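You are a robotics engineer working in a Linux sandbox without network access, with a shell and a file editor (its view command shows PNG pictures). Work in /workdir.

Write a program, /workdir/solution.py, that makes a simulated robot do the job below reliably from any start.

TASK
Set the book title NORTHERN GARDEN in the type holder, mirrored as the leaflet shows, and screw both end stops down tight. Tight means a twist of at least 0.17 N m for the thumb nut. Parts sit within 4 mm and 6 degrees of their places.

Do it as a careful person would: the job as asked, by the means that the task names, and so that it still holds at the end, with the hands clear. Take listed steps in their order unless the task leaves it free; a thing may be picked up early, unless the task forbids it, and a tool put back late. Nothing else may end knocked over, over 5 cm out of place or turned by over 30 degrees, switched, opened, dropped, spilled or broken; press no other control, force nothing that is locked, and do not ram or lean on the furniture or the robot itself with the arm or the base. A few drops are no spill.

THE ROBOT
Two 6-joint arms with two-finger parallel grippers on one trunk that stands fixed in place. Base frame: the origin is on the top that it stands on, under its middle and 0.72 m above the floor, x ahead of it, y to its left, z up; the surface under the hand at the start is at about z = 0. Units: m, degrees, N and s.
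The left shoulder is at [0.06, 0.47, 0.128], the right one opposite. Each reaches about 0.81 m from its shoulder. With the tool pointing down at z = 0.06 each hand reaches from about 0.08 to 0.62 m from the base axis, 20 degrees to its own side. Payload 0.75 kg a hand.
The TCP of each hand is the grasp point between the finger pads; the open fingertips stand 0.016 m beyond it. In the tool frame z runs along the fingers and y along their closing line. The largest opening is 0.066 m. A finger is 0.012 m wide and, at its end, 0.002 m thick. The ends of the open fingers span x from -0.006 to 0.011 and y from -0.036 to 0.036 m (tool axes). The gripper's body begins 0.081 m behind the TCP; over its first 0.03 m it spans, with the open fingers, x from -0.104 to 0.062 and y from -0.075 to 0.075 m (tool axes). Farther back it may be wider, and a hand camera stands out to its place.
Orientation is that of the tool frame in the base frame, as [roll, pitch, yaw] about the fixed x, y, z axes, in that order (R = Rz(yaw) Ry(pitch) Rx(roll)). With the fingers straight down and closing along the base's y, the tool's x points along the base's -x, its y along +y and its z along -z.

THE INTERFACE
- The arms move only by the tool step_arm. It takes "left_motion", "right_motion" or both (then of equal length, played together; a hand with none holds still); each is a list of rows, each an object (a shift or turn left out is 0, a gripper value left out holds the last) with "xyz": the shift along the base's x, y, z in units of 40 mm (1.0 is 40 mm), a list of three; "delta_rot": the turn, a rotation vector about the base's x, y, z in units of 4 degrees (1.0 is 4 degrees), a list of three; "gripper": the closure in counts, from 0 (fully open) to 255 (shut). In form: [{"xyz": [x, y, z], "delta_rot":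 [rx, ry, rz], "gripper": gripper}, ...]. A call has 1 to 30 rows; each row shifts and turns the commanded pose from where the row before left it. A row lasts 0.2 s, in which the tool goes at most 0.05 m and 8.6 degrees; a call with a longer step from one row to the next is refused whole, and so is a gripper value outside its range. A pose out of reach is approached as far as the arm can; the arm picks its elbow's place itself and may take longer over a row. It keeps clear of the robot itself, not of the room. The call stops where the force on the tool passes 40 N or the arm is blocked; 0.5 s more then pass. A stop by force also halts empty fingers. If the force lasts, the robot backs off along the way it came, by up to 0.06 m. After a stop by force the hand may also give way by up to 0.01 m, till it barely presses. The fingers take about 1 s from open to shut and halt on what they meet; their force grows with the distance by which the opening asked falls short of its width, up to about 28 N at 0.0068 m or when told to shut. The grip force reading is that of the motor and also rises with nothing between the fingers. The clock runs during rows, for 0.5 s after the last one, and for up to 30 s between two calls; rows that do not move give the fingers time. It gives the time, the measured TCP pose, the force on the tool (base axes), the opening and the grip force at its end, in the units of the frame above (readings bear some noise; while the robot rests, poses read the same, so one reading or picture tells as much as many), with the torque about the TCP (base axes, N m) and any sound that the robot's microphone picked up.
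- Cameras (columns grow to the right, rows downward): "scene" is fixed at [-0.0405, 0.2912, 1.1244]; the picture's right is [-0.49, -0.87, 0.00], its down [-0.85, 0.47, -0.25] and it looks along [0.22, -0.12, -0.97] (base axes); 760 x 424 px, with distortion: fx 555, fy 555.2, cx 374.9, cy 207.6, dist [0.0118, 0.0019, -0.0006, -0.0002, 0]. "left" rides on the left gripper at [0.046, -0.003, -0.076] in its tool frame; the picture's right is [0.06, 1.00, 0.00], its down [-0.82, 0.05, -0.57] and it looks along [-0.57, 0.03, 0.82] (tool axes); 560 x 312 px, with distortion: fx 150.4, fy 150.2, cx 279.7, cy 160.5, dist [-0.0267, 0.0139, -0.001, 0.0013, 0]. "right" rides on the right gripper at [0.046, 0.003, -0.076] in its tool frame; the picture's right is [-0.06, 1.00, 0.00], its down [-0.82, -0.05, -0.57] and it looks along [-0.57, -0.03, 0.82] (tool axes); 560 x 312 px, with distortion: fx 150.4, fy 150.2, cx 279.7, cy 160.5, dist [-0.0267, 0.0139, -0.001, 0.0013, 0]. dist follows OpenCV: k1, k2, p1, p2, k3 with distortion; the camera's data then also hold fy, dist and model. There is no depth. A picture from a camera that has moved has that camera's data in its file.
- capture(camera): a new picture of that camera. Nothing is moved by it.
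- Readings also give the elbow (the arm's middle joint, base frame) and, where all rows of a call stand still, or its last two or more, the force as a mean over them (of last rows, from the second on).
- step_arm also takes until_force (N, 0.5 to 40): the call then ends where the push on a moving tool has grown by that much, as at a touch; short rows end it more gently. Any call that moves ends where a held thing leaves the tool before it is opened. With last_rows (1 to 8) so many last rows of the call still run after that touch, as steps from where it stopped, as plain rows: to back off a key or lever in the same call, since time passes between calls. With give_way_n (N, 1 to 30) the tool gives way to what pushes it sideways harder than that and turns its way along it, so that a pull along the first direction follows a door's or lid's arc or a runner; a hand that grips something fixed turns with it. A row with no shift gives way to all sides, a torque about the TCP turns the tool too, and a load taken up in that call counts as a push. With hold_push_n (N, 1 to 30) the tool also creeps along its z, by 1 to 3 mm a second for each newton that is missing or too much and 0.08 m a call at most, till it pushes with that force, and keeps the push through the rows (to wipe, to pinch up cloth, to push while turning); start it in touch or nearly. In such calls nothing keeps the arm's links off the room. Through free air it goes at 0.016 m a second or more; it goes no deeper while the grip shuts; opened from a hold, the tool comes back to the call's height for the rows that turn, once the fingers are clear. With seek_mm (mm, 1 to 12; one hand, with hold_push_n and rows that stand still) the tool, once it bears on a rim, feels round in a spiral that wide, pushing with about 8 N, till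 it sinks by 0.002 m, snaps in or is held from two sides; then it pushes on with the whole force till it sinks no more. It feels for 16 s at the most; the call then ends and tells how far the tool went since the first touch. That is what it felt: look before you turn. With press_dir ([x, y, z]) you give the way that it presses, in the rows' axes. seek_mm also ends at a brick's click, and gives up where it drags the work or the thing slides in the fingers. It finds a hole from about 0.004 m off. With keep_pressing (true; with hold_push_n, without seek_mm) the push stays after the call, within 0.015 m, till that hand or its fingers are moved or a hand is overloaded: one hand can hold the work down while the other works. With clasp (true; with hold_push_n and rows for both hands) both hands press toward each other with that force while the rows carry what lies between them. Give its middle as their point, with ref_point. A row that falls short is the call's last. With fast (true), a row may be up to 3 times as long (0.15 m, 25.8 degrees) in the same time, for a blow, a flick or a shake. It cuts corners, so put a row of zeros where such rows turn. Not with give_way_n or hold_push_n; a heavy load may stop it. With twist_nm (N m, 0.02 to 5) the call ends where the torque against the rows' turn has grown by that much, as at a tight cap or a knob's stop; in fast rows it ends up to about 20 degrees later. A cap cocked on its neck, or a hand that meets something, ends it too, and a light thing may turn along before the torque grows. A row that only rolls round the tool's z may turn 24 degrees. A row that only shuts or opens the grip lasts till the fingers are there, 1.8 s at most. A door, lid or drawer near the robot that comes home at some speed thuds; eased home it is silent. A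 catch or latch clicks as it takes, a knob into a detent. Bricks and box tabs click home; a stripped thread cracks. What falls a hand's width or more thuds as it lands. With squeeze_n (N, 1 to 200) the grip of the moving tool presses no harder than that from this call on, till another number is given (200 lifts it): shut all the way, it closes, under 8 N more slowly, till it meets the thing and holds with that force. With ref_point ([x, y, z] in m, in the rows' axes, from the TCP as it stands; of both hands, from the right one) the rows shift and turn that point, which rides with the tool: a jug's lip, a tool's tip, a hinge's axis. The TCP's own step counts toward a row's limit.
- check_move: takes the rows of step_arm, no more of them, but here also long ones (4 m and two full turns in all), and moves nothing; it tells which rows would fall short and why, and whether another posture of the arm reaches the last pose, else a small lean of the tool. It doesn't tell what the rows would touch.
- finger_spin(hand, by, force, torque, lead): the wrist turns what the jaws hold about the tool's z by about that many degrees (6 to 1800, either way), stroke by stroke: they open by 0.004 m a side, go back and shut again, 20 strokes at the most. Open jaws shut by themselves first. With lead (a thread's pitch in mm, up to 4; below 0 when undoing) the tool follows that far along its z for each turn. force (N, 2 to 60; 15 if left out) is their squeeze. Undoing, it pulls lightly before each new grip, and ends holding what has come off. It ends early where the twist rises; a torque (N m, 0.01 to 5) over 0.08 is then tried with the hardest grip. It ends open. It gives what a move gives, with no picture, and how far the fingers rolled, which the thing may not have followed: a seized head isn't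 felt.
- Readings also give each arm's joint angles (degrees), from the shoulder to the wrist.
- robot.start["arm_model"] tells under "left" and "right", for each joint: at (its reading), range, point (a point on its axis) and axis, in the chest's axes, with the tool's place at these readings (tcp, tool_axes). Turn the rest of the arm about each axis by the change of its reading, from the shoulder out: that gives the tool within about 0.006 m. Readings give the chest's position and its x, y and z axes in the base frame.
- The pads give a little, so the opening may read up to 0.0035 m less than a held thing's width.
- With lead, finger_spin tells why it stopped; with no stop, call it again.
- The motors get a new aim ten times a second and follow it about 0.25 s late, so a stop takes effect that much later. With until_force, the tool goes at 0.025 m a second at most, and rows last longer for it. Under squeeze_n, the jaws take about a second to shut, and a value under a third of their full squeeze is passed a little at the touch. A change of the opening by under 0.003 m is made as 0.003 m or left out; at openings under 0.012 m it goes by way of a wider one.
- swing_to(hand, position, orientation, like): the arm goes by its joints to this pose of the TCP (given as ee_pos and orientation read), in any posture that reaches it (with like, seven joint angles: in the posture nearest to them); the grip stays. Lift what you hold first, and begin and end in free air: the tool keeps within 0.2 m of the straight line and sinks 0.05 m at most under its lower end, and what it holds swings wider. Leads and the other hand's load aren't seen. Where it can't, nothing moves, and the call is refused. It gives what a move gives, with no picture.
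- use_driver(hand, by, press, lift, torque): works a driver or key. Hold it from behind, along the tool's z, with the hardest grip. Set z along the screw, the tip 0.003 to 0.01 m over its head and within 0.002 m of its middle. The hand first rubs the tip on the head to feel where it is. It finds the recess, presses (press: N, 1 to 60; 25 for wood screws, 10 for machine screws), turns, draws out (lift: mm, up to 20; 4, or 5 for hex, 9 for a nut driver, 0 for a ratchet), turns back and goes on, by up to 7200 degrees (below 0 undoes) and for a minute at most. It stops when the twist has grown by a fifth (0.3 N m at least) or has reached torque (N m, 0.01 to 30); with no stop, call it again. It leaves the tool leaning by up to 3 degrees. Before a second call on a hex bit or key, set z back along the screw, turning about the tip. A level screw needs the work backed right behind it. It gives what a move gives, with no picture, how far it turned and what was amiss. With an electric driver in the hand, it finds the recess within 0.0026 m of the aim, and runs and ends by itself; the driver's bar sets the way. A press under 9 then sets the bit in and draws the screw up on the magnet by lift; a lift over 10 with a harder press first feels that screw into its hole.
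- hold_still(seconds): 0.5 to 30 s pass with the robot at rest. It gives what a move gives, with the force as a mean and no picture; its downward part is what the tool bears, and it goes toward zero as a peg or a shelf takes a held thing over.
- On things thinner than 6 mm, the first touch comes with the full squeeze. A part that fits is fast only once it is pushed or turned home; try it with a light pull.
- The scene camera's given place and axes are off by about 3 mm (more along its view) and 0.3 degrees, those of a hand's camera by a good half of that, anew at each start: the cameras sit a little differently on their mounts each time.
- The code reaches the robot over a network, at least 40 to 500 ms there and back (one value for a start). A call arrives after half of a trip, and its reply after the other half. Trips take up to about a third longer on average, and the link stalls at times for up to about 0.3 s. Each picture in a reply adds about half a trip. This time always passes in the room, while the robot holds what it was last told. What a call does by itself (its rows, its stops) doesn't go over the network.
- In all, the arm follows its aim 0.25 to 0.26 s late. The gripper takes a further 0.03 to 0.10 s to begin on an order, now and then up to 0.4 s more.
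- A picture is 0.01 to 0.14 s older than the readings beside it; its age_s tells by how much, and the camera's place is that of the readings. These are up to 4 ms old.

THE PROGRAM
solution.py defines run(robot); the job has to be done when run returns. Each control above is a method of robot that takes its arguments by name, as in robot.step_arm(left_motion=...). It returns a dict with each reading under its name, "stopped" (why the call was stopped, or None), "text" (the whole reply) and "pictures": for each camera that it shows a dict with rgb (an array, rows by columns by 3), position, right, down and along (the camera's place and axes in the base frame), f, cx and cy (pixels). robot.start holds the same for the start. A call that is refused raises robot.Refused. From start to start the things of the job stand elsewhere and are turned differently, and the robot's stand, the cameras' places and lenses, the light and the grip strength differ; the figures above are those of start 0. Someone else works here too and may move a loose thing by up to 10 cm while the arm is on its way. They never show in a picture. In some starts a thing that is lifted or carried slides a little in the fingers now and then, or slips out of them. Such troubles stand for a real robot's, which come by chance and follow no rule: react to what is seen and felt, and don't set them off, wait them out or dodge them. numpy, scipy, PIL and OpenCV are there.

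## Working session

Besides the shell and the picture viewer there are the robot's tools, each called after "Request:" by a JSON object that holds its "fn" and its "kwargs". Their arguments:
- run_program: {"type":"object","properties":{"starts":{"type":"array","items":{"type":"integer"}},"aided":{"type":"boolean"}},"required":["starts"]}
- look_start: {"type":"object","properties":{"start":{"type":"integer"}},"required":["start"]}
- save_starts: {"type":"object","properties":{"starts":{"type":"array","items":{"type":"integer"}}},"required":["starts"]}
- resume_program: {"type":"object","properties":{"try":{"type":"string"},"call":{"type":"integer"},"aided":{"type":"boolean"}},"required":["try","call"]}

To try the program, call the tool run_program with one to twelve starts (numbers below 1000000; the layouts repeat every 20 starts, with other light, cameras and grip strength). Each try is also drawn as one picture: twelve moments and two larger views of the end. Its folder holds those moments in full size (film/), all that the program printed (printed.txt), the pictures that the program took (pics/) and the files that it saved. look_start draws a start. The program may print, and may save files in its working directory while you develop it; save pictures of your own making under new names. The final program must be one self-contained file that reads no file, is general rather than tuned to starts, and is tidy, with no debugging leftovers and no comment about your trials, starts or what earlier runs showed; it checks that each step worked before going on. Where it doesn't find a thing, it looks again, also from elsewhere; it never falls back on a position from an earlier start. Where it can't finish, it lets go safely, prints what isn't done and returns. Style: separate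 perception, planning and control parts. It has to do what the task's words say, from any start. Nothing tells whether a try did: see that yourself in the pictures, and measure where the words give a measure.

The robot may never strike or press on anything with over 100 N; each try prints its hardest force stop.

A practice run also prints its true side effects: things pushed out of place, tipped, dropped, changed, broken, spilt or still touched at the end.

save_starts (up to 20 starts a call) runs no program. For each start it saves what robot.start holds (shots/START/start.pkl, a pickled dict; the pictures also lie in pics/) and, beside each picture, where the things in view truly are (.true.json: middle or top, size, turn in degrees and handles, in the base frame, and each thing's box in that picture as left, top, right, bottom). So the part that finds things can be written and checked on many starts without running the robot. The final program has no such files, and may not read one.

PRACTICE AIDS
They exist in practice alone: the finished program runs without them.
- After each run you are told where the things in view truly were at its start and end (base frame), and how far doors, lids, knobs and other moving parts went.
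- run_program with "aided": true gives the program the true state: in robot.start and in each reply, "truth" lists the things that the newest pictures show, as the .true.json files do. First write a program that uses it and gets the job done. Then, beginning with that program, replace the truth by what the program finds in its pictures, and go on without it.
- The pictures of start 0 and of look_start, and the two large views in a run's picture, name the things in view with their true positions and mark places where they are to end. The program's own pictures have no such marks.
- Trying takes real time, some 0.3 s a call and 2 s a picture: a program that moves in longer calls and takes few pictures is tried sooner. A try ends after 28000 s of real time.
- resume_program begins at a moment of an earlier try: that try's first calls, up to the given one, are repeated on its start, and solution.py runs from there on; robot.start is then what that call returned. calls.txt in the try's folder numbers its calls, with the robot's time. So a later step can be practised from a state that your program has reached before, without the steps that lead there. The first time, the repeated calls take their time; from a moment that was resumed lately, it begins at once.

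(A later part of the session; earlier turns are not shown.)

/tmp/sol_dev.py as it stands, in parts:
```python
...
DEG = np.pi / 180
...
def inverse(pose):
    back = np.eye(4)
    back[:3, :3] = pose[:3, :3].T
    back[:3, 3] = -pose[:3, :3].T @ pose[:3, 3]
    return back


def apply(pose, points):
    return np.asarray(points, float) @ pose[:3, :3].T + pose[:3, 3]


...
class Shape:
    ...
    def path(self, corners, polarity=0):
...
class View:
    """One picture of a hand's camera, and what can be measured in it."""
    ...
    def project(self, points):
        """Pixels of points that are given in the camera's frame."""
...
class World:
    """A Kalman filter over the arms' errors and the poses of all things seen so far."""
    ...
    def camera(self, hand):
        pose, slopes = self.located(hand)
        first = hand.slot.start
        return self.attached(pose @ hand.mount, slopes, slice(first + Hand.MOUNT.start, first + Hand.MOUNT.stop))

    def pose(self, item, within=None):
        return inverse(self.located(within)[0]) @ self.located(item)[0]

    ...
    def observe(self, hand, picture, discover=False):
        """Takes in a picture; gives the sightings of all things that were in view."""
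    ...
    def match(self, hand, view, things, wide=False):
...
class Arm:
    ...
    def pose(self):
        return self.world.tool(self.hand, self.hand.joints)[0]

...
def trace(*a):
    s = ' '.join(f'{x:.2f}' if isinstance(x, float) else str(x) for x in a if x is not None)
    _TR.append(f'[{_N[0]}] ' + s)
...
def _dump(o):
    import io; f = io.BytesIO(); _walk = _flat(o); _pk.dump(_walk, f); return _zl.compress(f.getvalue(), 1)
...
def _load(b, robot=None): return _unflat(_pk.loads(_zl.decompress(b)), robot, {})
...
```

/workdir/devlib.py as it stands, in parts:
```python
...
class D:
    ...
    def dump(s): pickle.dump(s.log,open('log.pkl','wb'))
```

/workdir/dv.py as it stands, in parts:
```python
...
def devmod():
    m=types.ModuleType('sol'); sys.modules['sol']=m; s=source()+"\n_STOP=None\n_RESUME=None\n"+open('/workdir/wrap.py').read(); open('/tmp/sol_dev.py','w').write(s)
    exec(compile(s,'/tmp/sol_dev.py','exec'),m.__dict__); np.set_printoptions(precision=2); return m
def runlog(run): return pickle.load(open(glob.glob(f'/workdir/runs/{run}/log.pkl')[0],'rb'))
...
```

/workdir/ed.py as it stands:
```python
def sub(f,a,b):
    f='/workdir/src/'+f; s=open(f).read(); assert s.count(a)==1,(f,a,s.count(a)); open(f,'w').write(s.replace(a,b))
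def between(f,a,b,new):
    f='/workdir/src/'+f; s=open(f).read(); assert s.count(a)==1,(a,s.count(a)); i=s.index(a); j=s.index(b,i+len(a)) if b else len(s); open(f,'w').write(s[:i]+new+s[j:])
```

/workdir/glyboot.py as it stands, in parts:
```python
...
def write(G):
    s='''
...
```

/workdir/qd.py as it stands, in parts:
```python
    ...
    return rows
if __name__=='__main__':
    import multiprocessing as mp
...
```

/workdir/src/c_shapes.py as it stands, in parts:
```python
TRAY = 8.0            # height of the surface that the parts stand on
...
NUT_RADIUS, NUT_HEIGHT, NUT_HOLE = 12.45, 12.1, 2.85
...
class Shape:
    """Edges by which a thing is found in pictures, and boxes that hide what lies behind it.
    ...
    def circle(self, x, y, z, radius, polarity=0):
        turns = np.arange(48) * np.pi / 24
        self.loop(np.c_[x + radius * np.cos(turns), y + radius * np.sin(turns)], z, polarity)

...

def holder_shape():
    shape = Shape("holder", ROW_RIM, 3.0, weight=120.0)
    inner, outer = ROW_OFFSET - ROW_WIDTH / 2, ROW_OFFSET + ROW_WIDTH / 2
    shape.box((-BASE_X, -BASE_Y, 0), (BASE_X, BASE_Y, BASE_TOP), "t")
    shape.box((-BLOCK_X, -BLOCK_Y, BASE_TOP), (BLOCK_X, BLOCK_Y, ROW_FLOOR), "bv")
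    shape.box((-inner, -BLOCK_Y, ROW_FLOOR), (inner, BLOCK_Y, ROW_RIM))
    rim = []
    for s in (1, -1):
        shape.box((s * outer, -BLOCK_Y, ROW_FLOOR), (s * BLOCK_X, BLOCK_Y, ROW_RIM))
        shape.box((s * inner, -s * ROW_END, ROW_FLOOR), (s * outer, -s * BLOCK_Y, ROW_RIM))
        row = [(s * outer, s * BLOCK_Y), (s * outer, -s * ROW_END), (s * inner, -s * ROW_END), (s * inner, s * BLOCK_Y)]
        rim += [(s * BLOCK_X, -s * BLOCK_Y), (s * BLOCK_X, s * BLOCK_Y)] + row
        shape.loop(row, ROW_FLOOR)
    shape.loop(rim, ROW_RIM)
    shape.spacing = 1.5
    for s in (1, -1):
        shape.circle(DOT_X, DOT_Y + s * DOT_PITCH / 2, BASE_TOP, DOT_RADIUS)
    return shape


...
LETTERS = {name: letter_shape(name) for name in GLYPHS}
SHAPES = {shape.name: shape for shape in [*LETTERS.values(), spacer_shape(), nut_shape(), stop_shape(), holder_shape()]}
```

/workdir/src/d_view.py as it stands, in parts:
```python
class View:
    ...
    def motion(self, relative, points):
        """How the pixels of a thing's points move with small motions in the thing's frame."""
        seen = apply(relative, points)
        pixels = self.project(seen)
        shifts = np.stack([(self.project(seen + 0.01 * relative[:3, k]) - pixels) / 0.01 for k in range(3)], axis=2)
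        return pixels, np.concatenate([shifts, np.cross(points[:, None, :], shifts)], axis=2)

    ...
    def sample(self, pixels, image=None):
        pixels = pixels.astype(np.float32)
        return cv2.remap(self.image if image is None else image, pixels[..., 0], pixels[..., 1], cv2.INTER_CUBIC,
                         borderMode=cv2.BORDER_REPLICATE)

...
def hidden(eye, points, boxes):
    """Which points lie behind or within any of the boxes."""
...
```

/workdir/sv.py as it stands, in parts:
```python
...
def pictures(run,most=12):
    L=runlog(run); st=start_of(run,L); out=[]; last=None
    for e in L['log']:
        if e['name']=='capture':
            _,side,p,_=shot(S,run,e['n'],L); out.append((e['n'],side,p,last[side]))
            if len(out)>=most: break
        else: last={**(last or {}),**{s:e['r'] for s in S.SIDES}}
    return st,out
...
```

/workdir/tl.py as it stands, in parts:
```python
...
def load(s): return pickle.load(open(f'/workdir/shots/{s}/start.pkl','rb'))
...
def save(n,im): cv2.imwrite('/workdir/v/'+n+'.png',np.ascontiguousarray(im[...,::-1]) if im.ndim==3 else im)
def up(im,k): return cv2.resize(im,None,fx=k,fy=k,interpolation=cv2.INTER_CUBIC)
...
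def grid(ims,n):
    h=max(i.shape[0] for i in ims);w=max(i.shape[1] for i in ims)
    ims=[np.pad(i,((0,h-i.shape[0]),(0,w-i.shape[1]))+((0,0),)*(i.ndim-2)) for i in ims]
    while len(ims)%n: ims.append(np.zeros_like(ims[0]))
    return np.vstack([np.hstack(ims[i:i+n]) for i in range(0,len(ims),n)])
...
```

```bash
cd /workdir; grep -h "TRUE\|DROP\|TROUBLE" runs/020_start[13]/trace.txt | cut -c1-200; cat > /tmp/ring.py <<'E'
import sys; sys.path.insert(0,'/workdir')
from dv import *
import re
S=devmod(); S.World.observe=S._observe
import os
for run in sys.argv[1:]:
    L=runlog(run); D={}
    for line in open(f'/workdir/runs/{run}/trace.txt'):
        m=re.match(r"\[(\d+)\] DROP (\d+) '(.*)' \[(.*)\]",line)
        if m: k=int(m[2]); D[k]=dict(name=m[3],drop=np.array(m[4].split(),float),views=[],true=None)
        m=re.match(r"\[(\d+)\] TRUE (.*)",line)
        if m: D[k]['true']=eval(m[2])
        m=re.match(r"\[(\d+)\] (RING|FIRST) (\d+)( \[(.*)\])?",line)
        if m:
            n=int(m[1])
            e=[e for e in L['log'] if e['n']==n][0]; side=e['kw']['camera']; p=dict(e['r']['pictures'][side])
            caps_=[x for x in L['log'] if x['name']=='capture']
            f=sorted(glob.glob(f'/workdir/runs/{run}/pics/*.png'),key=lambda f:int(f.split('/')[-1].split('_')[0]))[-sum(x['n']>=n for x in caps_)]; assert side in f
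            p['rgb']=cv2.imread(f)[...,::-1].copy(); W=S._load(e['world']); hand=W.hands[side]; W.observe(hand,p)
            D[k]['views'].append(dict(n=n,pic=p,cam=W.camera(hand)[0],blocked=W.view.blocked,things=[(t.name,W.pose(t)) for t in W.things],first=m[2]=='FIRST',world=S._dump(W),side=side))
            if m[5]: D[k]['place']=np.array(m[5].split(),float)
    pickle.dump(D,open(f'/workdir/drops_{run}.pkl','wb'))
E
export OMP_NUM_THREADS=1 OPENBLAS_NUM_THREADS=1; (python3 /tmp/ring.py 020_start1 020_start2 020_start3 & python3 /tmp/ring.py 020_start4 020_start5 020_start6; wait); ls -la drops*
```

```text
[42] DROP 0 'N' [ 240.5 -230.1  115. ]
[45] TRUE [([0.275, -0.266, 0.02], -77.0, 0, [0.008, 0.031]), ([0.275, -0.266, 0.02], -77.0, 0, [0.008, 0.031])]
[63] DROP 1 'E' [ 206.  -126.8  115. ]
[66] TRUE [([0.258, -0.152, 0.019], -154.0, 90, [0.008, 0.029]), ([0.258, -0.152, 0.019], -154.0, 90, [0.008, 0.029])]
[89] DROP 2 ' ' [215.  115.5 115. ]
[92] TRUE [([0.222, 0.124, 0.028], 172.0, 90, [0.017, 0.038]), ([0.222, 0.124, 0.028], 172.0, 90, [0.017, 0.038])]
[112] DROP 3 'R' [220.7 100.1 115. ]
[115] TRUE [([0.221, 0.177, 0.02], 103.0, 180, [0.008, 0.031]), ([0.207, 0.237, 0.019], 151.0, 90, [0.008, 0.029]), ([0.221, 0.177, 0.02], 103.0, 180, [0.008, 0.031]), ([0.207, 0.237, 0.019], 151.0, 9
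[138] DROP 4 'stop' [246.2  -8.2 115. ]
[141] TRUE []
[160] DROP 5 'O' [221.1 -35.1 115. ]
[163] TRUE [([0.237, -0.086, 0.027], -151.0, 90, [0.017, 0.036]), ([0.237, -0.086, 0.027], -151.0, 90, [0.017, 0.036])]
[182] DROP 6 'nut' [312.4 -57.4 115. ]
[185] TRUE []
[206] DROP 7 'G' [ 198.9 -205.4  115. ]
[209] TRUE [([0.253, -0.189, 0.02], 9.0, 180, [0.008, 0.031]), ([0.253, -0.189, 0.02], 9.0, 180, [0.008, 0.031])]
[229] DROP 8 'T' [242.2 -15.8 115. ]
[232] TRUE [([0.201, -0.033, 0.043], -180.0, 117, [0.031, 0.056]), ([0.201, -0.033, 0.043], -180.0, 117, [0.031, 0.056])]
[250] DROP 9 'stop' [324.7  95.9 115. ]
[253] TRUE []
[272] DROP 10 'D' [230.  -66.8 115. ]
[275] TRUE [([0.203, -0.082, 0.028], -114.0, 90, [0.017, 0.038]), ([0.203, -0.082, 0.028], -114.0, 90, [0.017, 0.038])]
[293] DROP 11 'A' [318.8 195.8 115. ]
[296] TRUE [([0.321, 0.195, 0.017], 67.0, 90, [0.008, 0.027]), ([0.321, 0.195, 0.017], 67.0, 90, [0.008, 0.027])]
[42] DROP 0 'N' [ 243.5 -223.2  115. ]
[45] TRUE [([0.3, -0.256, 0.017], 75.0, 90, [0.008, 0.026]), ([0.3, -0.256, 0.017], 75.0, 90, [0.008, 0.026])]
[64] DROP 1 'E' [ 207.2 -119.4  115. ]
[67] TRUE [([0.271, -0.155, 0.019], -16.0, 90, [0.008, 0.029]), ([0.271, -0.155, 0.019], -16.0, 90, [0.008, 0.029]), ([0.175, 0.3, 0.018], -90.0, 0, [0.008, 0.028])]
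[89] DROP 2 ' ' [214.1 120.9 115. ]
[92] TRUE [([0.267, 0.182, 0.016], -3.0, 90, [0.008, 0.024]), ([0.328, 0.094, 0.024], -90.0, 0, [0.008, 0.039])]
[111] DROP 3 'R' [219.3 106.5 115. ]
[114] TRUE [([0.234, 0.208, 0.016], -161.0, 90, [0.008, 0.025]), ([0.328, 0.024, 0.024], -90.0, 0, [0.008, 0.039]), ([0.234, 0.208, 0.016], -161.0, 90, [0.008, 0.025]), ([0.247, 0.226, 0.018], -130.0,
[133] DROP 4 'stop' [246.7   3.2 115. ]
[136] TRUE [([0.221, -0.004, 0.05], -106.0, 90, [0.04, 0.06]), ([0.328, -0.04, 0.014], 180.0, 0, [0.008, 0.02]), ([0.221, -0.004, 0.05], -106.0, 90, [0.04, 0.06]), ([0.328, -0.04, 0.014], 180.0, 0, [0
[154] DROP 5 'O' [221.6 -28.  115. ]
[157] TRUE [([0.213, -0.079, 0.028], 10.0, 90, [0.017, 0.038]), ([0.213, -0.079, 0.028], 10.0, 90, [0.017, 0.038])]
[173] DROP 6 'nut' [312.9 -48.  115. ]
[176] TRUE []
[192] DROP 7 'G' [ 203.2 -198.8  115. ]
[195] TRUE [([0.24, -0.19, 0.02], -9.0, 180, [0.008, 0.031]), ([0.24, -0.19, 0.02], -9.0, 180, [0.008, 0.031])]
[216] DROP 8 'T' [ 195.8 -135.3  115. ]
[219] TRUE [([0.213, -0.116, 0.025], -73.0, 90, [0.017, 0.033]), ([0.213, -0.116, 0.025], -73.0, 90, [0.017, 0.033])]
[239] DROP 9 'stop' [222.8  11.5 115. ]
[242] TRUE [([0.3, -0.023, 0.018], -124.0, 90, [0.008, 0.028]), ([0.234, -0.005, 0.049], -92.0, 48, [0.031, 0.067])]
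[259] DROP 10 'D' [232.2 -60.1 115. ]
[262] TRUE [([0.234, -0.158, 0.019], 164.0, 90, [0.008, 0.029]), ([0.234, -0.158, 0.019], 164.0, 90, [0.008, 0.029])]
[284] DROP 11 'A' [315.6 204.5 115. ]
[287] TRUE [([0.32, 0.205, 0.017], -9.0, 90, [0.008, 0.027]), ([0.32, 0.205, 0.017], -9.0, 90, [0.008, 0.027])]
-rw-r--r-- 1 agent agent 64821739 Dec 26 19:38 drops_020_start1.pkl
-rw-r--r-- 1 agent agent 57824464 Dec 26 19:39 drops_020_start2.pkl
-rw-r--r-- 1 agent agent 61537903 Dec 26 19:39 drops_020_start3.pkl
-rw-r--r-- 1 agent agent 58481925 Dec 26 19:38 drops_020_start4.pkl
-rw-r--r-- 1 agent agent 43337608 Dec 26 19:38 drops_020_start5.pkl
-rw-r--r-- 1 agent agent 53527553 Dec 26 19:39 drops_020_start6.pkl
```

```bash
cd /workdir; cat > rc.py <<'E'
# rc.py START k k ... : crops of the ring views
from dv import *
S=devmod(); ims=[]
for a in sys.argv[1:]:
    s,k=a.split(':'); D=pickle.load(open(f'drops_020_start{s}.pkl','rb')); d=D[int(k)]; row=[]
    for v in d['views'][:7]:
        V=S.View(v['pic']); u=V.project(S.apply(S.inverse(v['cam']),[d.get('place',d['drop'])]))[0].astype(int).clip(0,[559,311])
        im=up(cv2.copyMakeBorder((255*(v['pic']['rgb']/255.)**.7).astype('u1'),30,30,30,30,0)[u[1]:u[1]+60,u[0]:u[0]+60],3.5); cv2.putText(im,f"{a}{d['name']}",(2,14),0,.5,(255,255,255)); row.append(im)
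    ims+=row+[0*row[0]]*(7-len(row))
save('a',grid(ims,7))
E
python3 rc.py 1:1 1:3 1:5 1:8 3:0 3:2 3:4
```

```text
(no output)
```

View /workdir/v/a.png

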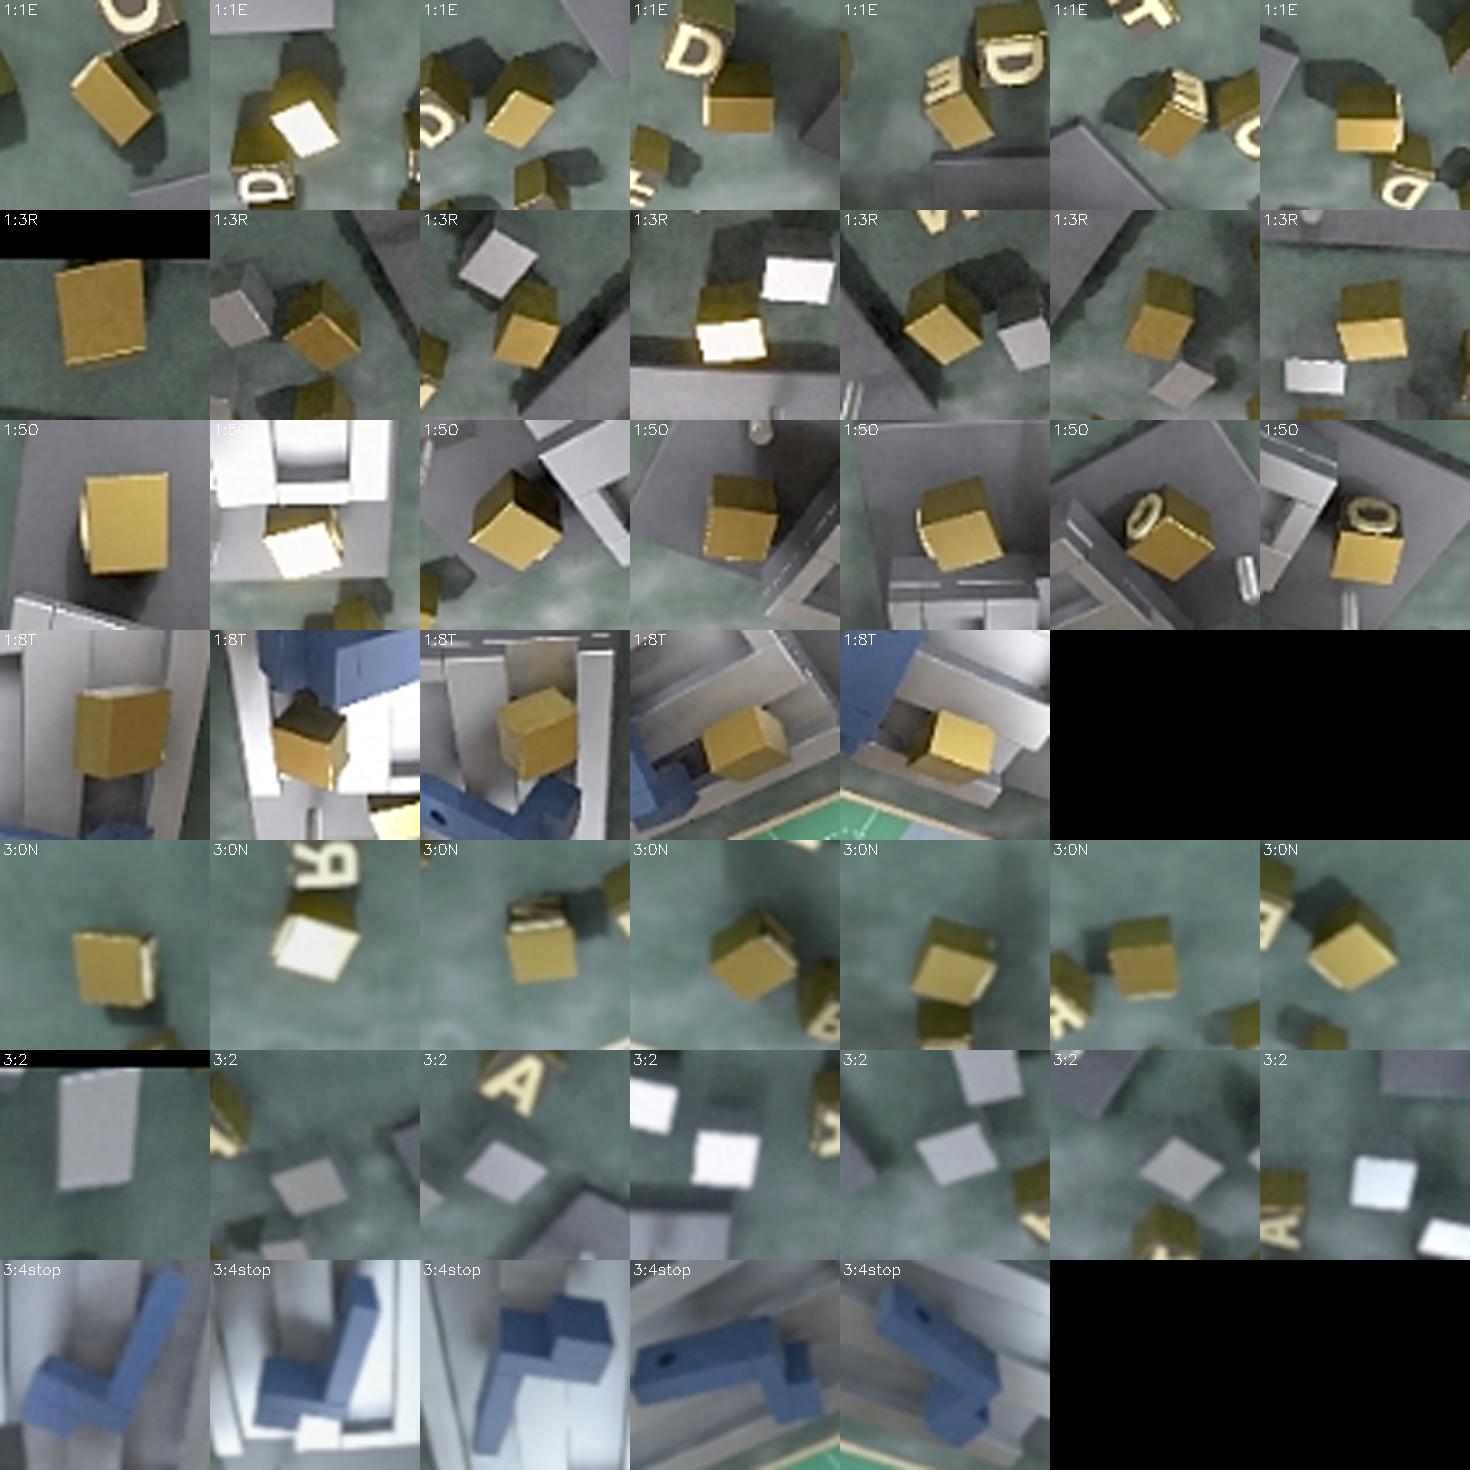

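```bash
cd /workdir; cp -r src src_019; cat > /tmp/e2.py <<'E'
from ed import *
between('c_shapes.py',"def holder_shape():","    shape = Shape(\"holder\"",'''def fallen_shape(upright):
    """A part as it is known when it may lie any way up: by the edges of its body."""
    shape = Shape("fallen " + upright.name, upright.height, 2.5)
    shape.upright, shape.boxes = upright, upright.boxes
    if upright.name == "stop":
        shape.points, shape.tangents, shape.telling = upright.points, upright.tangents, upright.telling
        shape.polarity = 0 * upright.polarity
    elif upright.name == "nut":
        for z, radius in itertools.product((0, NUT_HEIGHT), (NUT_RADIUS, NUT_HOLE)):
            shape.circle(0, 0, z, radius)
    else:
        shape.box(*upright.boxes[0], "tbv")
    shape.body = np.array([p for low, high in upright.boxes for p in itertools.product(*np.linspace(low + 1.5, high - 1.5, 3).T)])
    shape.middle = shape.body.mean(axis=0)
    return shape


def holder_shape():
''')
open('src/c_shapes.py','a').write('FALLEN = {name: fallen_shape(shape) for name, shape in SHAPES.items() if name != "holder"}\n')
open('src/d_view.py','a').write('''

QUARTER_TURNS = Rotation.create_group("O").as_matrix().round()


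class Hunt:
    """Finds a fallen part in any posture, from its colour and its edges in several pictures."""

    def __init__(self, shape, things):
        self.shape, self.things, self.pictures = shape, things, []
        octants = 300 * np.array(list(itertools.product((-1, 1), repeat=3)))
        self.facing = np.array([~hidden(shape.middle + eye, shape.points, shape.boxes) for eye in octants])

    @staticmethod
    def material(name):
        return "brass" if name in LETTERS else "blue" if name == "stop" else "steel"

    def add(self, view, camera):
        """Takes in a picture as a map from -1 to 1 of how much each pixel looks like the part."""
        red, green, blue = view.image.transpose(2, 0, 1)
        total, material = red + green + blue + 30, self.material(self.shape.upright.name)
        if material == "brass":
            tint = np.maximum(((np.minimum(red, 1.3 * green) - blue) / total - 0.1) / 0.08, np.minimum((total - 690) / 60, 0.3))
        elif material == "blue":
            tint = ((blue - np.maximum(red, 0.85 * green)) / total - 0.07) / 0.04
        else:
            tint = np.minimum(2 - (np.abs(2 * green - red - blue) + 0.5 * np.abs(red - blue)) / total / 0.03, (total - 280) / 100)
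        tint, known, back = np.clip(tint, -1, 1), np.zeros_like(view.blocked), inverse(camera)
        outlines = [(box, pose, 1) for shape, pose in self.things if self.material(shape.name) == material
                    for box in shape.boxes if shape.name != "holder" or box[0, 2] > 0]
        outlines += [(np.c_[shape.boxes[0, :, :2], [shape.height] * 2], pose, 0) for shape, pose in self.things if shape.name in LETTERS]
        for box, pose, value in outlines:
            corners = apply(back @ pose, list(itertools.product(*box.T)))
            if corners[:, 2].min() > 10:
                hull = cv2.convexHull(np.round(np.clip(view.project(corners), -3000, 3000)).astype(np.int32))
                cv2.fillConvexPoly(known, hull, value)
        tint[known > 0] = np.minimum(tint[known > 0], 0)
        self.pictures.append((view, back, tint))

    def places(self, centre, reach, pictures):
        """Where something of the part's colour and size lies on what is known, the clearest first."""
        offsets = np.arange(-reach - 30, reach + 30.1, 2)
        places = np.stack(np.broadcast_arrays(centre[0] + offsets, centre[1] + offsets[:, None], TRAY), axis=2).copy()
        for shape, pose in self.things:
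            own = apply(inverse(pose), places)[..., :2]
            for low, high in shape.boxes:
                above = ((own > low[:2] - 2) & (own < high[:2] + 2)).all(axis=2)
                places[above, 2] = np.maximum(places[above, 2], pose[2, 3] + high[2])
        places[..., 2] += 11
        total, count = np.zeros(places.shape[:2], np.float32), np.zeros(places.shape[:2], np.float32)
        for view, back, tint in pictures:
            seen = apply(back, places)
            pixels = view.project(seen)
            valid = view.clear(pixels) & (np.hypot(*(places - inverse(back)[:3, 3]).T[:2]).T < 1.3 * inverse(back)[2, 3])
            total, count = total + valid * np.maximum(view.sample(pixels, tint), 0), count + valid
        blobs = cv2.GaussianBlur(total / np.maximum(count, len(pictures) / 2), (0, 0), 2.5)
        blobs -= cv2.morphologyEx(blobs, cv2.MORPH_OPEN, cv2.getStructuringElement(cv2.MORPH_ELLIPSE, (23, 23)))
        peaks = (blobs == cv2.dilate(blobs, np.ones((15, 15)))) & (blobs > 0.3) & (np.hypot(offsets, offsets[:, None]) < reach)
        return places[peaks][np.argsort(-blobs[peaks])]

    def score(self, turns, middles, pictures):
        """For each pose, how strong the edges are and how right the colour is."""
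        shape, sums = self.shape, np.zeros((4, len(turns)))
        points, tangents, body = ((part @ turns.transpose(0, 2, 1)).astype(np.float32) for part in
                                  (shape.points - shape.middle, shape.tangents, shape.body - shape.middle))
        for view, back, tint in pictures:
            ray = inverse(back)[:3, 3] - middles
            pixels = view.project(apply(back, points + middles[:, None]))
            along = tangents @ view.motion(back, middles[:1])[1][0, :, :3].T
            weights = (self.facing[(np.einsum("ni,nij->nj", ray, turns) > 0) @ [4, 2, 1]] * view.clear(pixels)
                       * np.linalg.norm(along, axis=2))
            channel = np.round(np.arctan2(along[..., 0], -along[..., 1]) * View.BINS / (2 * np.pi)).astype(int) % View.BINS
            column, row = (np.clip(pixels[..., k] + 0.5, 0, view.size[k] - 1).astype(int) for k in (0, 1))
            pixels = view.project(apply(back, body + middles[:, None]))
            clear = view.clear(pixels)
            sums += [(view.response[channel, row, column] * weights).sum(axis=1), weights.sum(axis=1),
                     (view.sample(pixels, tint) * clear).sum(axis=1), clear.sum(axis=1)]
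        return sums[0] / (sums[1] + 10), sums[2] / (sums[3] + 3)

    def fit(self, place, pictures):
        """The pose near a place that suits the pictures best, with its two scores."""
        random = np.random.default_rng(0)
        flat = Rotation.from_euler("z", random.uniform(0, 2 * np.pi, (1200, 1))).as_matrix() @ np.tile(QUARTER_TURNS, (50, 1, 1))
        turns = np.r_[flat, Rotation.from_quat(random.normal(size=(1200, 4))).as_matrix()]
        middles = place + random.normal(0, 0.07 * np.ptp(self.shape.body, axis=0).max() + 1, (len(turns), 3))
        merits = self.merit(turns, middles, pictures)
        for size, count in zip(np.geomspace(2.5, 0.3, 14), np.geomspace(48, 3, 14).astype(int)):
            best = np.argsort(-merits)[:count]
            shifts = random.normal(0, size, (2, count, 24, 3)) * (random.random((2, count, 24, 3)) < 0.6)
            shifts[:, :, 0] = 0
            turns = Rotation.from_rotvec(shifts[0].reshape(-1, 3) * 3.5 * DEG).as_matrix() @ turns[best].repeat(24, axis=0)
            middles = (middles[best, None] + shifts[1]).reshape(-1, 3)
            merits = self.merit(turns, middles, pictures)
            best = merits.reshape(count, 24).argmax(axis=1) + 24 * np.arange(count)
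            turns, middles, merits = turns[best], middles[best], merits[best]
        best, pose = merits.argmax(), np.eye(4)
        pose[:3, :3], pose[:3, 3] = turns[best], middles[best] - turns[best] @ self.shape.middle
        return pose, *(score[0] for score in self.score(turns[best, None], middles[best, None], pictures))

    def merit(self, turns, middles, pictures):
        edges, colour = self.score(turns, middles, pictures)
        return edges + 0.35 * colour
''')
E
PYTHONPATH=. python3 /tmp/e2.py; cat > ft.py <<'E'
# ft.py START[:k] ... : fit fallen parts in the ring views
from dv import *
S=devmod(); ims=[]
def hunt(d):
    vs=d['views']; H=S.Hunt(S.FALLEN[d['name']],[(S.SHAPES[n],p) for n,p in vs[-1]['things']])
    for v in vs:
        V=S.View(v['pic']); V.blocked=v['blocked']; H.add(V,v['cam'])
    return H
if __name__=='__main__':
  for a in sys.argv[1:]:
    s=a.split(':')[0]; D=pickle.load(open(f'drops_020_start{s}.pkl','rb'))
    for k in ([int(x) for x in a.split(':')[1].split(',')] if ':' in a else D):
        d=D[k]
        if len(d['views'])<3: continue
        t0=time.time(); H=hunt(d); off=[p for n,p in d['views'][-1]['things'] if n=='holder'][0][:3,3]-(220,15,8); off[2]=0
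        c=H.places(d['place']+off,40,H.pictures[1:]); c1=H.places(d['drop'],150,H.pictures[:1])
        if not len(c): print(s,k,repr(d['name']),'NONE'); continue
        c=c[np.linalg.norm((c-d['place']-off)[:,:2],axis=1).argmin()]
        pose,e,col=H.fit(c,H.pictures); mid=S.apply(pose,H.shape.middle)
        tr=min(d['true'],key=lambda t:np.linalg.norm(np.array(t[0])*1000-d['place'])) if d['true'] else None
        print(s,k,repr(d['name']),len(H.pictures),f'e{e:.2f} c{col:.2f}','cand',c-off-d['place'],'mid',mid-off-d['place'],'up',np.abs(pose[2,:3]),tr and tr[2:], 'first',len(c1),[int(np.linalg.norm((x-mid)[:2])) for x in c1][:5],f'{time.time()-t0:.1f}s')
        row=[]
        for V,back,tint in H.pictures[:7]:
            u=V.project(S.apply(back,[mid]))[0].astype(int).clip(0,[559,311]); K=3
            im=up(cv2.copyMakeBorder((255*(V.rgb/255.)**.7).astype('u1'),30,30,30,30,0)[u[1]:u[1]+60,u[0]:u[0]+60],K)
            pts=H.shape.points[~S.hidden(S.inverse(back@pose)[:3,3],H.shape.points,H.shape.boxes)]
            for q in V.project(S.apply(back@pose,pts)): cv2.circle(im,tuple(int(round(x*4)) for x in (q-u+30.5)*K-.5),3,(255,0,0),-1,cv2.LINE_AA,2)
            cv2.putText(im,f"{s}:{k}{d['name']}",(2,14),0,.5,(255,255,255)); row.append(im)
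        ims+=row+[0*row[0]]*(7-len(row))
  save('a',grid(ims[:7*8],7))
E
export OMP_NUM_THREADS=1 OPENBLAS_NUM_THREADS=1; python3 ft.py 1 3
```

```text
1 0 'N' 7 e0.64 c0.27 cand [ 4.  4. -1.] mid [ 0.2   0.72 -2.44] up [0.02 0.02 1.  ] (0, [0.008, 0.031]) first 0 [] 1.7s
1 1 'E' 7 e0.68 c0.75 cand [-2.  4.  0.] mid [-0.76  0.17 -0.67] up [0.03 0.02 1.  ] (90, [0.008, 0.029]) first 1 [0] 1.6s
1 2 ' ' 7 e0.52 c0.58 cand [20.   4.  -0.4] mid [ 4.83 -0.84  1.74] up [0.94 0.33 0.05] (90, [0.017, 0.038]) first 4 [3, 29, 121, 53] 1.6s
1 3 'R' 7 e0.67 c0.80 cand [ 0.  2. -1.] mid [0.87 1.14 0.51] up [0.   0.07 1.  ] (180, [0.008, 0.031]) first 1 [0] 1.5s
1 4 'stop' 7 e0.41 c0.70 cand [-10.   12.   22.2] mid [-19.37  13.03  23.45] up [0.14 0.41 0.9 ] None first 1 [19] 3.4s
1 5 'O' 7 e0.69 c0.69 cand [-4.   2.   0.6] mid [-1.51  0.12 -0.52] up [0.   1.   0.02] (90, [0.017, 0.036]) first 1 [1] 1.5s
1 6 'nut' 7 e0.68 c0.74 cand [ 2.  6. -1.] mid [ 0.5  10.09 -5.54] up [0.01 0.01 1.  ] None first 4 [82, 111, 4, 77] 1.6s
1 7 'G' 7 e0.66 c0.66 cand [ 2. -2. -1.] mid [ 0.33 -0.79  0.15] up [0.04 0.01 1.  ] (180, [0.008, 0.031]) first 3 [104, 2, 39] 1.6s
1 8 'T' 5 e0.65 c0.73 cand [-2.   0.  -0.8] mid [-0.11  0.15  0.64] up [0.01 0.88 0.48] (117, [0.031, 0.056]) first 2 [63, 1] 1.1s
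1 9 'stop' 5 e0.58 c0.92 cand [ 28. -14.  -1.] mid [ 29.22 -23.21  -1.53] up [1.   0.02 0.01] None first 2 [150, 12] 2.4s
1 10 'D' 6 e0.69 c0.76 cand [ 0.   4.  -0.4] mid [ 0.    0.67 -0.47] up [0.02 0.04 1.  ] (90, [0.017, 0.038]) first 4 [34, 2, 50, 86] 1.3s
1 11 'A' 5 e0.69 c0.70 cand [2. 6. 2.] mid [1.05 0.87 0.34] up [0.01 1.   0.01] (90, [0.008, 0.027]) first 2 [1, 97] 1.1s
3 0 'N' 7 e0.62 c0.47 cand [6. 0. 2.] mid [ 5.06  0.43 -0.44] up [0.08 0.99 0.06] (90, [0.008, 0.026]) first 1 [1] 1.7s
3 1 'E' 7 e0.63 c0.47 cand [0. 0. 0.] mid [ 0.9   0.86 -0.77] up [0.09 0.02 1.  ] (90, [0.008, 0.029]) first 1 [1] 1.5s
3 2 ' ' 7 e0.60 c0.72 cand [-2.  0.  3.] mid [-1.37  0.48  0.92] up [0.03 1.   0.07] (90, [0.008, 0.024]) first 4 [1, 77, 63, 203] 1.6s
3 3 'R' 7 e0.60 c0.38 cand [-4. -2.  3.] mid [-2.25 -1.02  0.8 ] up [0.03 1.   0.09] (90, [0.008, 0.025]) first 0 [] 1.6s
3 4 'stop' 5 e0.56 c0.97 cand [ -2.  -14.    0.9] mid [-1.29 -9.57 -0.06] up [1.   0.02 0.04] (90, [0.04, 0.06]) first 2 [13, 26] 2.5s
3 5 'O' 5 e0.66 c0.38 cand [ 0.   4.  -0.4] mid [ 0.66  0.72 -0.78] up [0.03 0.05 1.  ] (90, [0.017, 0.038]) first 1 [1] 1.1s
3 6 'nut' 5 e0.66 c0.77 cand [ 6. -2. -1.] mid [ 5.7  -1.03 -4.9 ] up [0.02 0.04 1.  ] None first 6 [1, 83, 124, 59, 72] 1.2s
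3 7 'G' 7 e0.61 c0.35 cand [ 4. -4. -1.] mid [ 4.68 -0.29  0.98] up [0. 0. 1.] (180, [0.008, 0.031]) first 4 [91, 2, 42, 122] 1.6s
3 8 'T' 6 e0.64 c0.50 cand [2.  2.  2.6] mid [ 1.77  0.41 -0.25] up [0.03 1.   0.06] (90, [0.017, 0.033]) first 4 [80, 1, 41, 70] 1.4s
3 9 'stop' 5 e0.54 c0.98 cand [  6.  -10.   -6.8] mid [  0.52 -10.17  -0.91] up [0.76 0.01 0.65] (48, [0.031, 0.067]) first 3 [54, 26, 11] 2.6s
3 10 'D' 7 e0.62 c0.44 cand [ 0. -2.  0.] mid [ 1.62 -0.18 -0.72] up [0.05 0.03 1.  ] (90, [0.008, 0.029]) first 4 [46, 84, 39, 2] 1.6s
3 11 'A' 5 e0.66 c0.39 cand [-2.  6.  2.] mid [-2.34  2.05  0.67] up [0.03 1.   0.05] (90, [0.008, 0.027]) first 2 [87, 1] 1.1s
```

```bash
cd /workdir; export OMP_NUM_THREADS=1 OPENBLAS_NUM_THREADS=1; python3 ft.py 2 4 5 6 | cut -c1-190; python3 ft.py 1:2,4,8,9 3:3,6,9 >/dev/null
```

```text
2 0 'N' 5 e0.65 c0.12 cand [-6.  2. -1.] mid [ 0.32  0.52 -2.44] up [0.03 0.05 1.  ] (0, [0.008, 0.031]) first 0 [] 1.3s
2 1 'E' 7 e0.67 c0.63 cand [-2.  2. -1.] mid [-1.26  1.12  0.77] up [0.04 0.02 1.  ] (180, [0.008, 0.031]) first 1 [3] 1.6s
2 2 ' ' 7 e0.67 c0.76 cand [0. 0. 3.] mid [ 0.78 -0.28  0.39] up [0.04 1.   0.05] (90, [0.008, 0.024]) first 4 [1, 82, 59, 120] 1.7s
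2 3 'R' 7 e0.60 c0.13 cand [-2. -4. -1.] mid [ 0.59  0.47 -2.23] up [0.04 0.01 1.  ] (0, [0.008, 0.031]) first 0 [] 1.6s
2 4 'stop' 6 e0.57 c0.94 cand [  2.  -10.   -7.8] mid [ -0.31 -10.66  -1.54] up [0.5  0.01 0.87] (32, [0.031, 0.068]) first 2 [11, 21] 4.0s
2 5 'O' 3 e0.61 c0.17 cand [ 8.  0. -1.] mid [-0.42  0.95 -1.58] up [0.1  0.03 0.99] (0, [0.008, 0.031]) first 1 [9] 0.9s
2 6 'nut' 7 e0.71 c0.85 cand [ 8. 10. -1.] mid [ 7.47  8.33 -5.46] up [0.03 0.01 1.  ] None first 9 [2, 63, 129, 102, 72] 1.8s
2 7 'G' 7 e0.70 c0.58 cand [-2. -2.  2.] mid [-0.39 -0.85 -0.2 ] up [0.02 1.   0.08] (90, [0.008, 0.026]) first 2 [0, 122] 1.5s
2 8 'T' 3 e0.67 c0.57 cand [0. 0. 8.] mid [ 2.12 -0.44 -1.96] up [0.01 0.14 0.99] (90, [0.0, 0.021]) first 1 [276] 0.6s
2 9 'stop' NONE
2 10 'D' 6 e0.64 c0.66 cand [ 0.  2. -1.] mid [-0.42 -0.02 -0.05] up [0.01 0.06 1.  ] (180, [0.008, 0.031]) first 1 [72] 1.3s
2 11 'A' 5 e0.71 c0.59 cand [0. 6. 2.] mid [ 0.04 -0.25 -0.04] up [0.03 1.   0.03] (90, [0.008, 0.027]) first 1 [0] 1.1s
4 0 'N' 7 e0.65 c0.70 cand [2. 0. 0.] mid [ 2.37  0.44 -0.91] up [0.03 0.01 1.  ] (90, [0.008, 0.029]) first 1 [1] 1.5s
4 1 'E' 6 e0.66 c0.49 cand [ 12. -26.  -1.] mid [ 13.9  -28.15  -4.27] up [0.03 0.99 0.15] (0, [0.008, 0.031]) first 2 [132, 0] 1.3s
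4 2 ' ' 7 e0.61 c0.67 cand [-2.  0.  1.] mid [-1.3   0.35  0.04] up [0.03 0.   1.  ] (180, [0.008, 0.028]) first 6 [104, 243, 253, 237, 96] 1.6s
4 3 'R' 7 e0.66 c0.58 cand [2. 0. 3.] mid [ 1.31 -0.54  0.21] up [0.02 1.   0.  ] (90, [0.008, 0.025]) first 0 [] 1.6s
4 4 'stop' NONE
4 6 'nut' 5 e0.69 c0.79 cand [-6. -4. -1.] mid [-5.48 -2.25 -5.34] up [0.05 0.02 1.  ] None first 4 [1, 68, 127, 82] 1.2s
4 7 'G' 7 e0.66 c0.73 cand [2. 0. 2.] mid [2.5  0.73 0.32] up [0.03 1.   0.08] (90, [0.008, 0.026]) first 4 [149, 68, 1, 108] 1.5s
4 8 'T' 5 e0.65 c0.71 cand [ 2.  -2.   2.6] mid [ 1.58 -1.06  0.31] up [0.03 0.99 0.11] (90, [0.017, 0.033]) first 5 [51, 128, 88, 2, 163] 1.1s
4 9 'stop' 6 e0.58 c0.74 cand [  2.  -10.   -7.8] mid [ 0.74 -9.33 -1.66] up [0.62 0.02 0.78] (37, [0.031, 0.068]) first 3 [11, 19, 51] 3.0s
4 10 'D' 7 e0.62 c0.28 cand [ 0.   2.  -1.4] mid [ 1.7   0.8  -1.36] up [0.04 0.01 1.  ] (0, [0.017, 0.04]) first 2 [47, 65] 1.5s
4 11 'A' 5 e0.70 c0.75 cand [-2.  8.  2.] mid [-2.8   2.9   0.49] up [0.01 1.   0.04] (90, [0.008, 0.027]) first 1 [0] 1.1s
5 0 'N' 7 e0.68 c0.59 cand [2. 6. 2.] mid [ 2.14  2.27 -0.66] up [0.02 0.99 0.11] (90, [0.008, 0.026]) first 2 [1, 38] 2.1s
5 1 'E' 3 e0.61 c0.76 cand [ 4. -2. 11.] mid [-2.61 -2.05  3.28] up [0.07 0.58 0.82] (90, [0.0, 0.015]) first 1 [6] 0.9s
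5 2 ' ' NONE
5 3 'R' 4 e0.65 c0.66 cand [-2.  2.  3.] mid [-1.03 -0.52 -0.07] up [0.11 0.99 0.04] (90, [0.008, 0.025]) first 2 [0, 41] 1.2s
5 4 'stop' NONE
5 5 'O' 5 e0.66 c0.59 cand [-2.   6.  -2.8] mid [ 0.58 -0.47 -0.44] up [0.69 0.73 0.  ] (90, [0.031, 0.059]) first 1 [3] 1.6s
5 6 'nut' 5 e0.69 c0.84 cand [-4.  0. -1.] mid [-3.21  2.27 -5.51] up [0.07 0.03 1.  ] None first 4 [2, 106, 66, 140] 1.6s
5 7 'G' 7 e0.50 c0.50 cand [  2.   0. -23.] mid [  0.53  -3.32 -22.54] up [0.01 0.17 0.98] (90, [0.031, 0.052]) first 2 [11, 45] 1.6s
5 8 'T' 5 e0.66 c0.62 cand [2.  0.  2.6] mid [ 1.06 -0.43 -0.46] up [0.01 0.99 0.1 ] (90, [0.017, 0.033]) first 3 [114, 1, 67] 1.2s
5 9 'stop' 5 e0.39 c0.68 cand [14.  12.  -7.8] mid [-3.03 -8.75 -4.02] up [0.42 0.18 0.89] (90, [0.04, 0.06]) first 3 [48, 11, 29] 2.7s
6 0 'N' 7 e0.68 c0.64 cand [-2.  4.  2.] mid [-1.11  1.21 -0.52] up [0.02 1.   0.01] (90, [0.008, 0.026]) first 2 [1, 37] 2.2s
6 1 'E' 4 e0.63 c0.59 cand [0. 0. 3.] mid [ 0.37 -2.39 -0.28] up [0.04 1.   0.03] (90, [0.008, 0.023]) first 1 [1] 1.2s
6 2 ' ' NONE
6 3 'R' 4 e0.66 c0.51 cand [-2.  0.  3.] mid [ 0.28 -0.05  0.94] up [0.09 1.   0.02] (90, [0.008, 0.025]) first 1 [62] 1.0s
6 4 'stop' 5 e0.56 c0.93 cand [ -4.  -14.    0.9] mid [ -3.85 -10.1    0.04] up [1.   0.01 0.02] (90, [0.04, 0.06]) first 1 [12] 2.6s
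6 5 'O' 5 e0.58 c0.08 cand [ -4.   -6.  -21.1] mid [-1.58  0.26 -4.33] up [0.25 0.09 0.96] (0, [0.06, 0.084]) first 1 [121] 1.2s
6 6 'nut' 5 e0.72 c0.78 cand [ 0.  4. -1.] mid [-0.04  4.32 -5.35] up [0.05 0.   1.  ] None first 4 [3, 78, 104, 62] 1.2s
6 7 'G' 7 e0.68 c0.63 cand [ 0. -2.  2.] mid [ 0.66 -0.81 -0.03] up [0.   1.   0.05] (90, [0.008, 0.026]) first 2 [79, 1] 1.6s
6 8 'T' 6 e0.66 c0.64 cand [0.  0.  2.6] mid [ 0.44 -0.59 -0.05] up [0.   1.   0.09] (90, [0.017, 0.033]) first 2 [85, 0] 1.3s
6 9 'stop' 5 e0.37 c0.37 cand [ 20.   24.  -56.8] mid [ 11.19  15.75 -45.92] up [0.2  0.13 0.97] (0, [0.084, 0.115]) first 1 [61] 2.5s
6 10 'D' 7 e0.68 c0.64 cand [-2.  -2.   1.6] mid [-1.56 -0.19 -0.19] up [0.   1.   0.01] (90, [0.017, 0.035]) first 2 [0, 58] 1.5s
6 11 'A' 5 e0.69 c0.61 cand [0. 6. 2.] mid [-0.57  0.01  1.01] up [0.05 1.   0.02] (90, [0.008, 0.027]) first 1 [0] 1.1s
```

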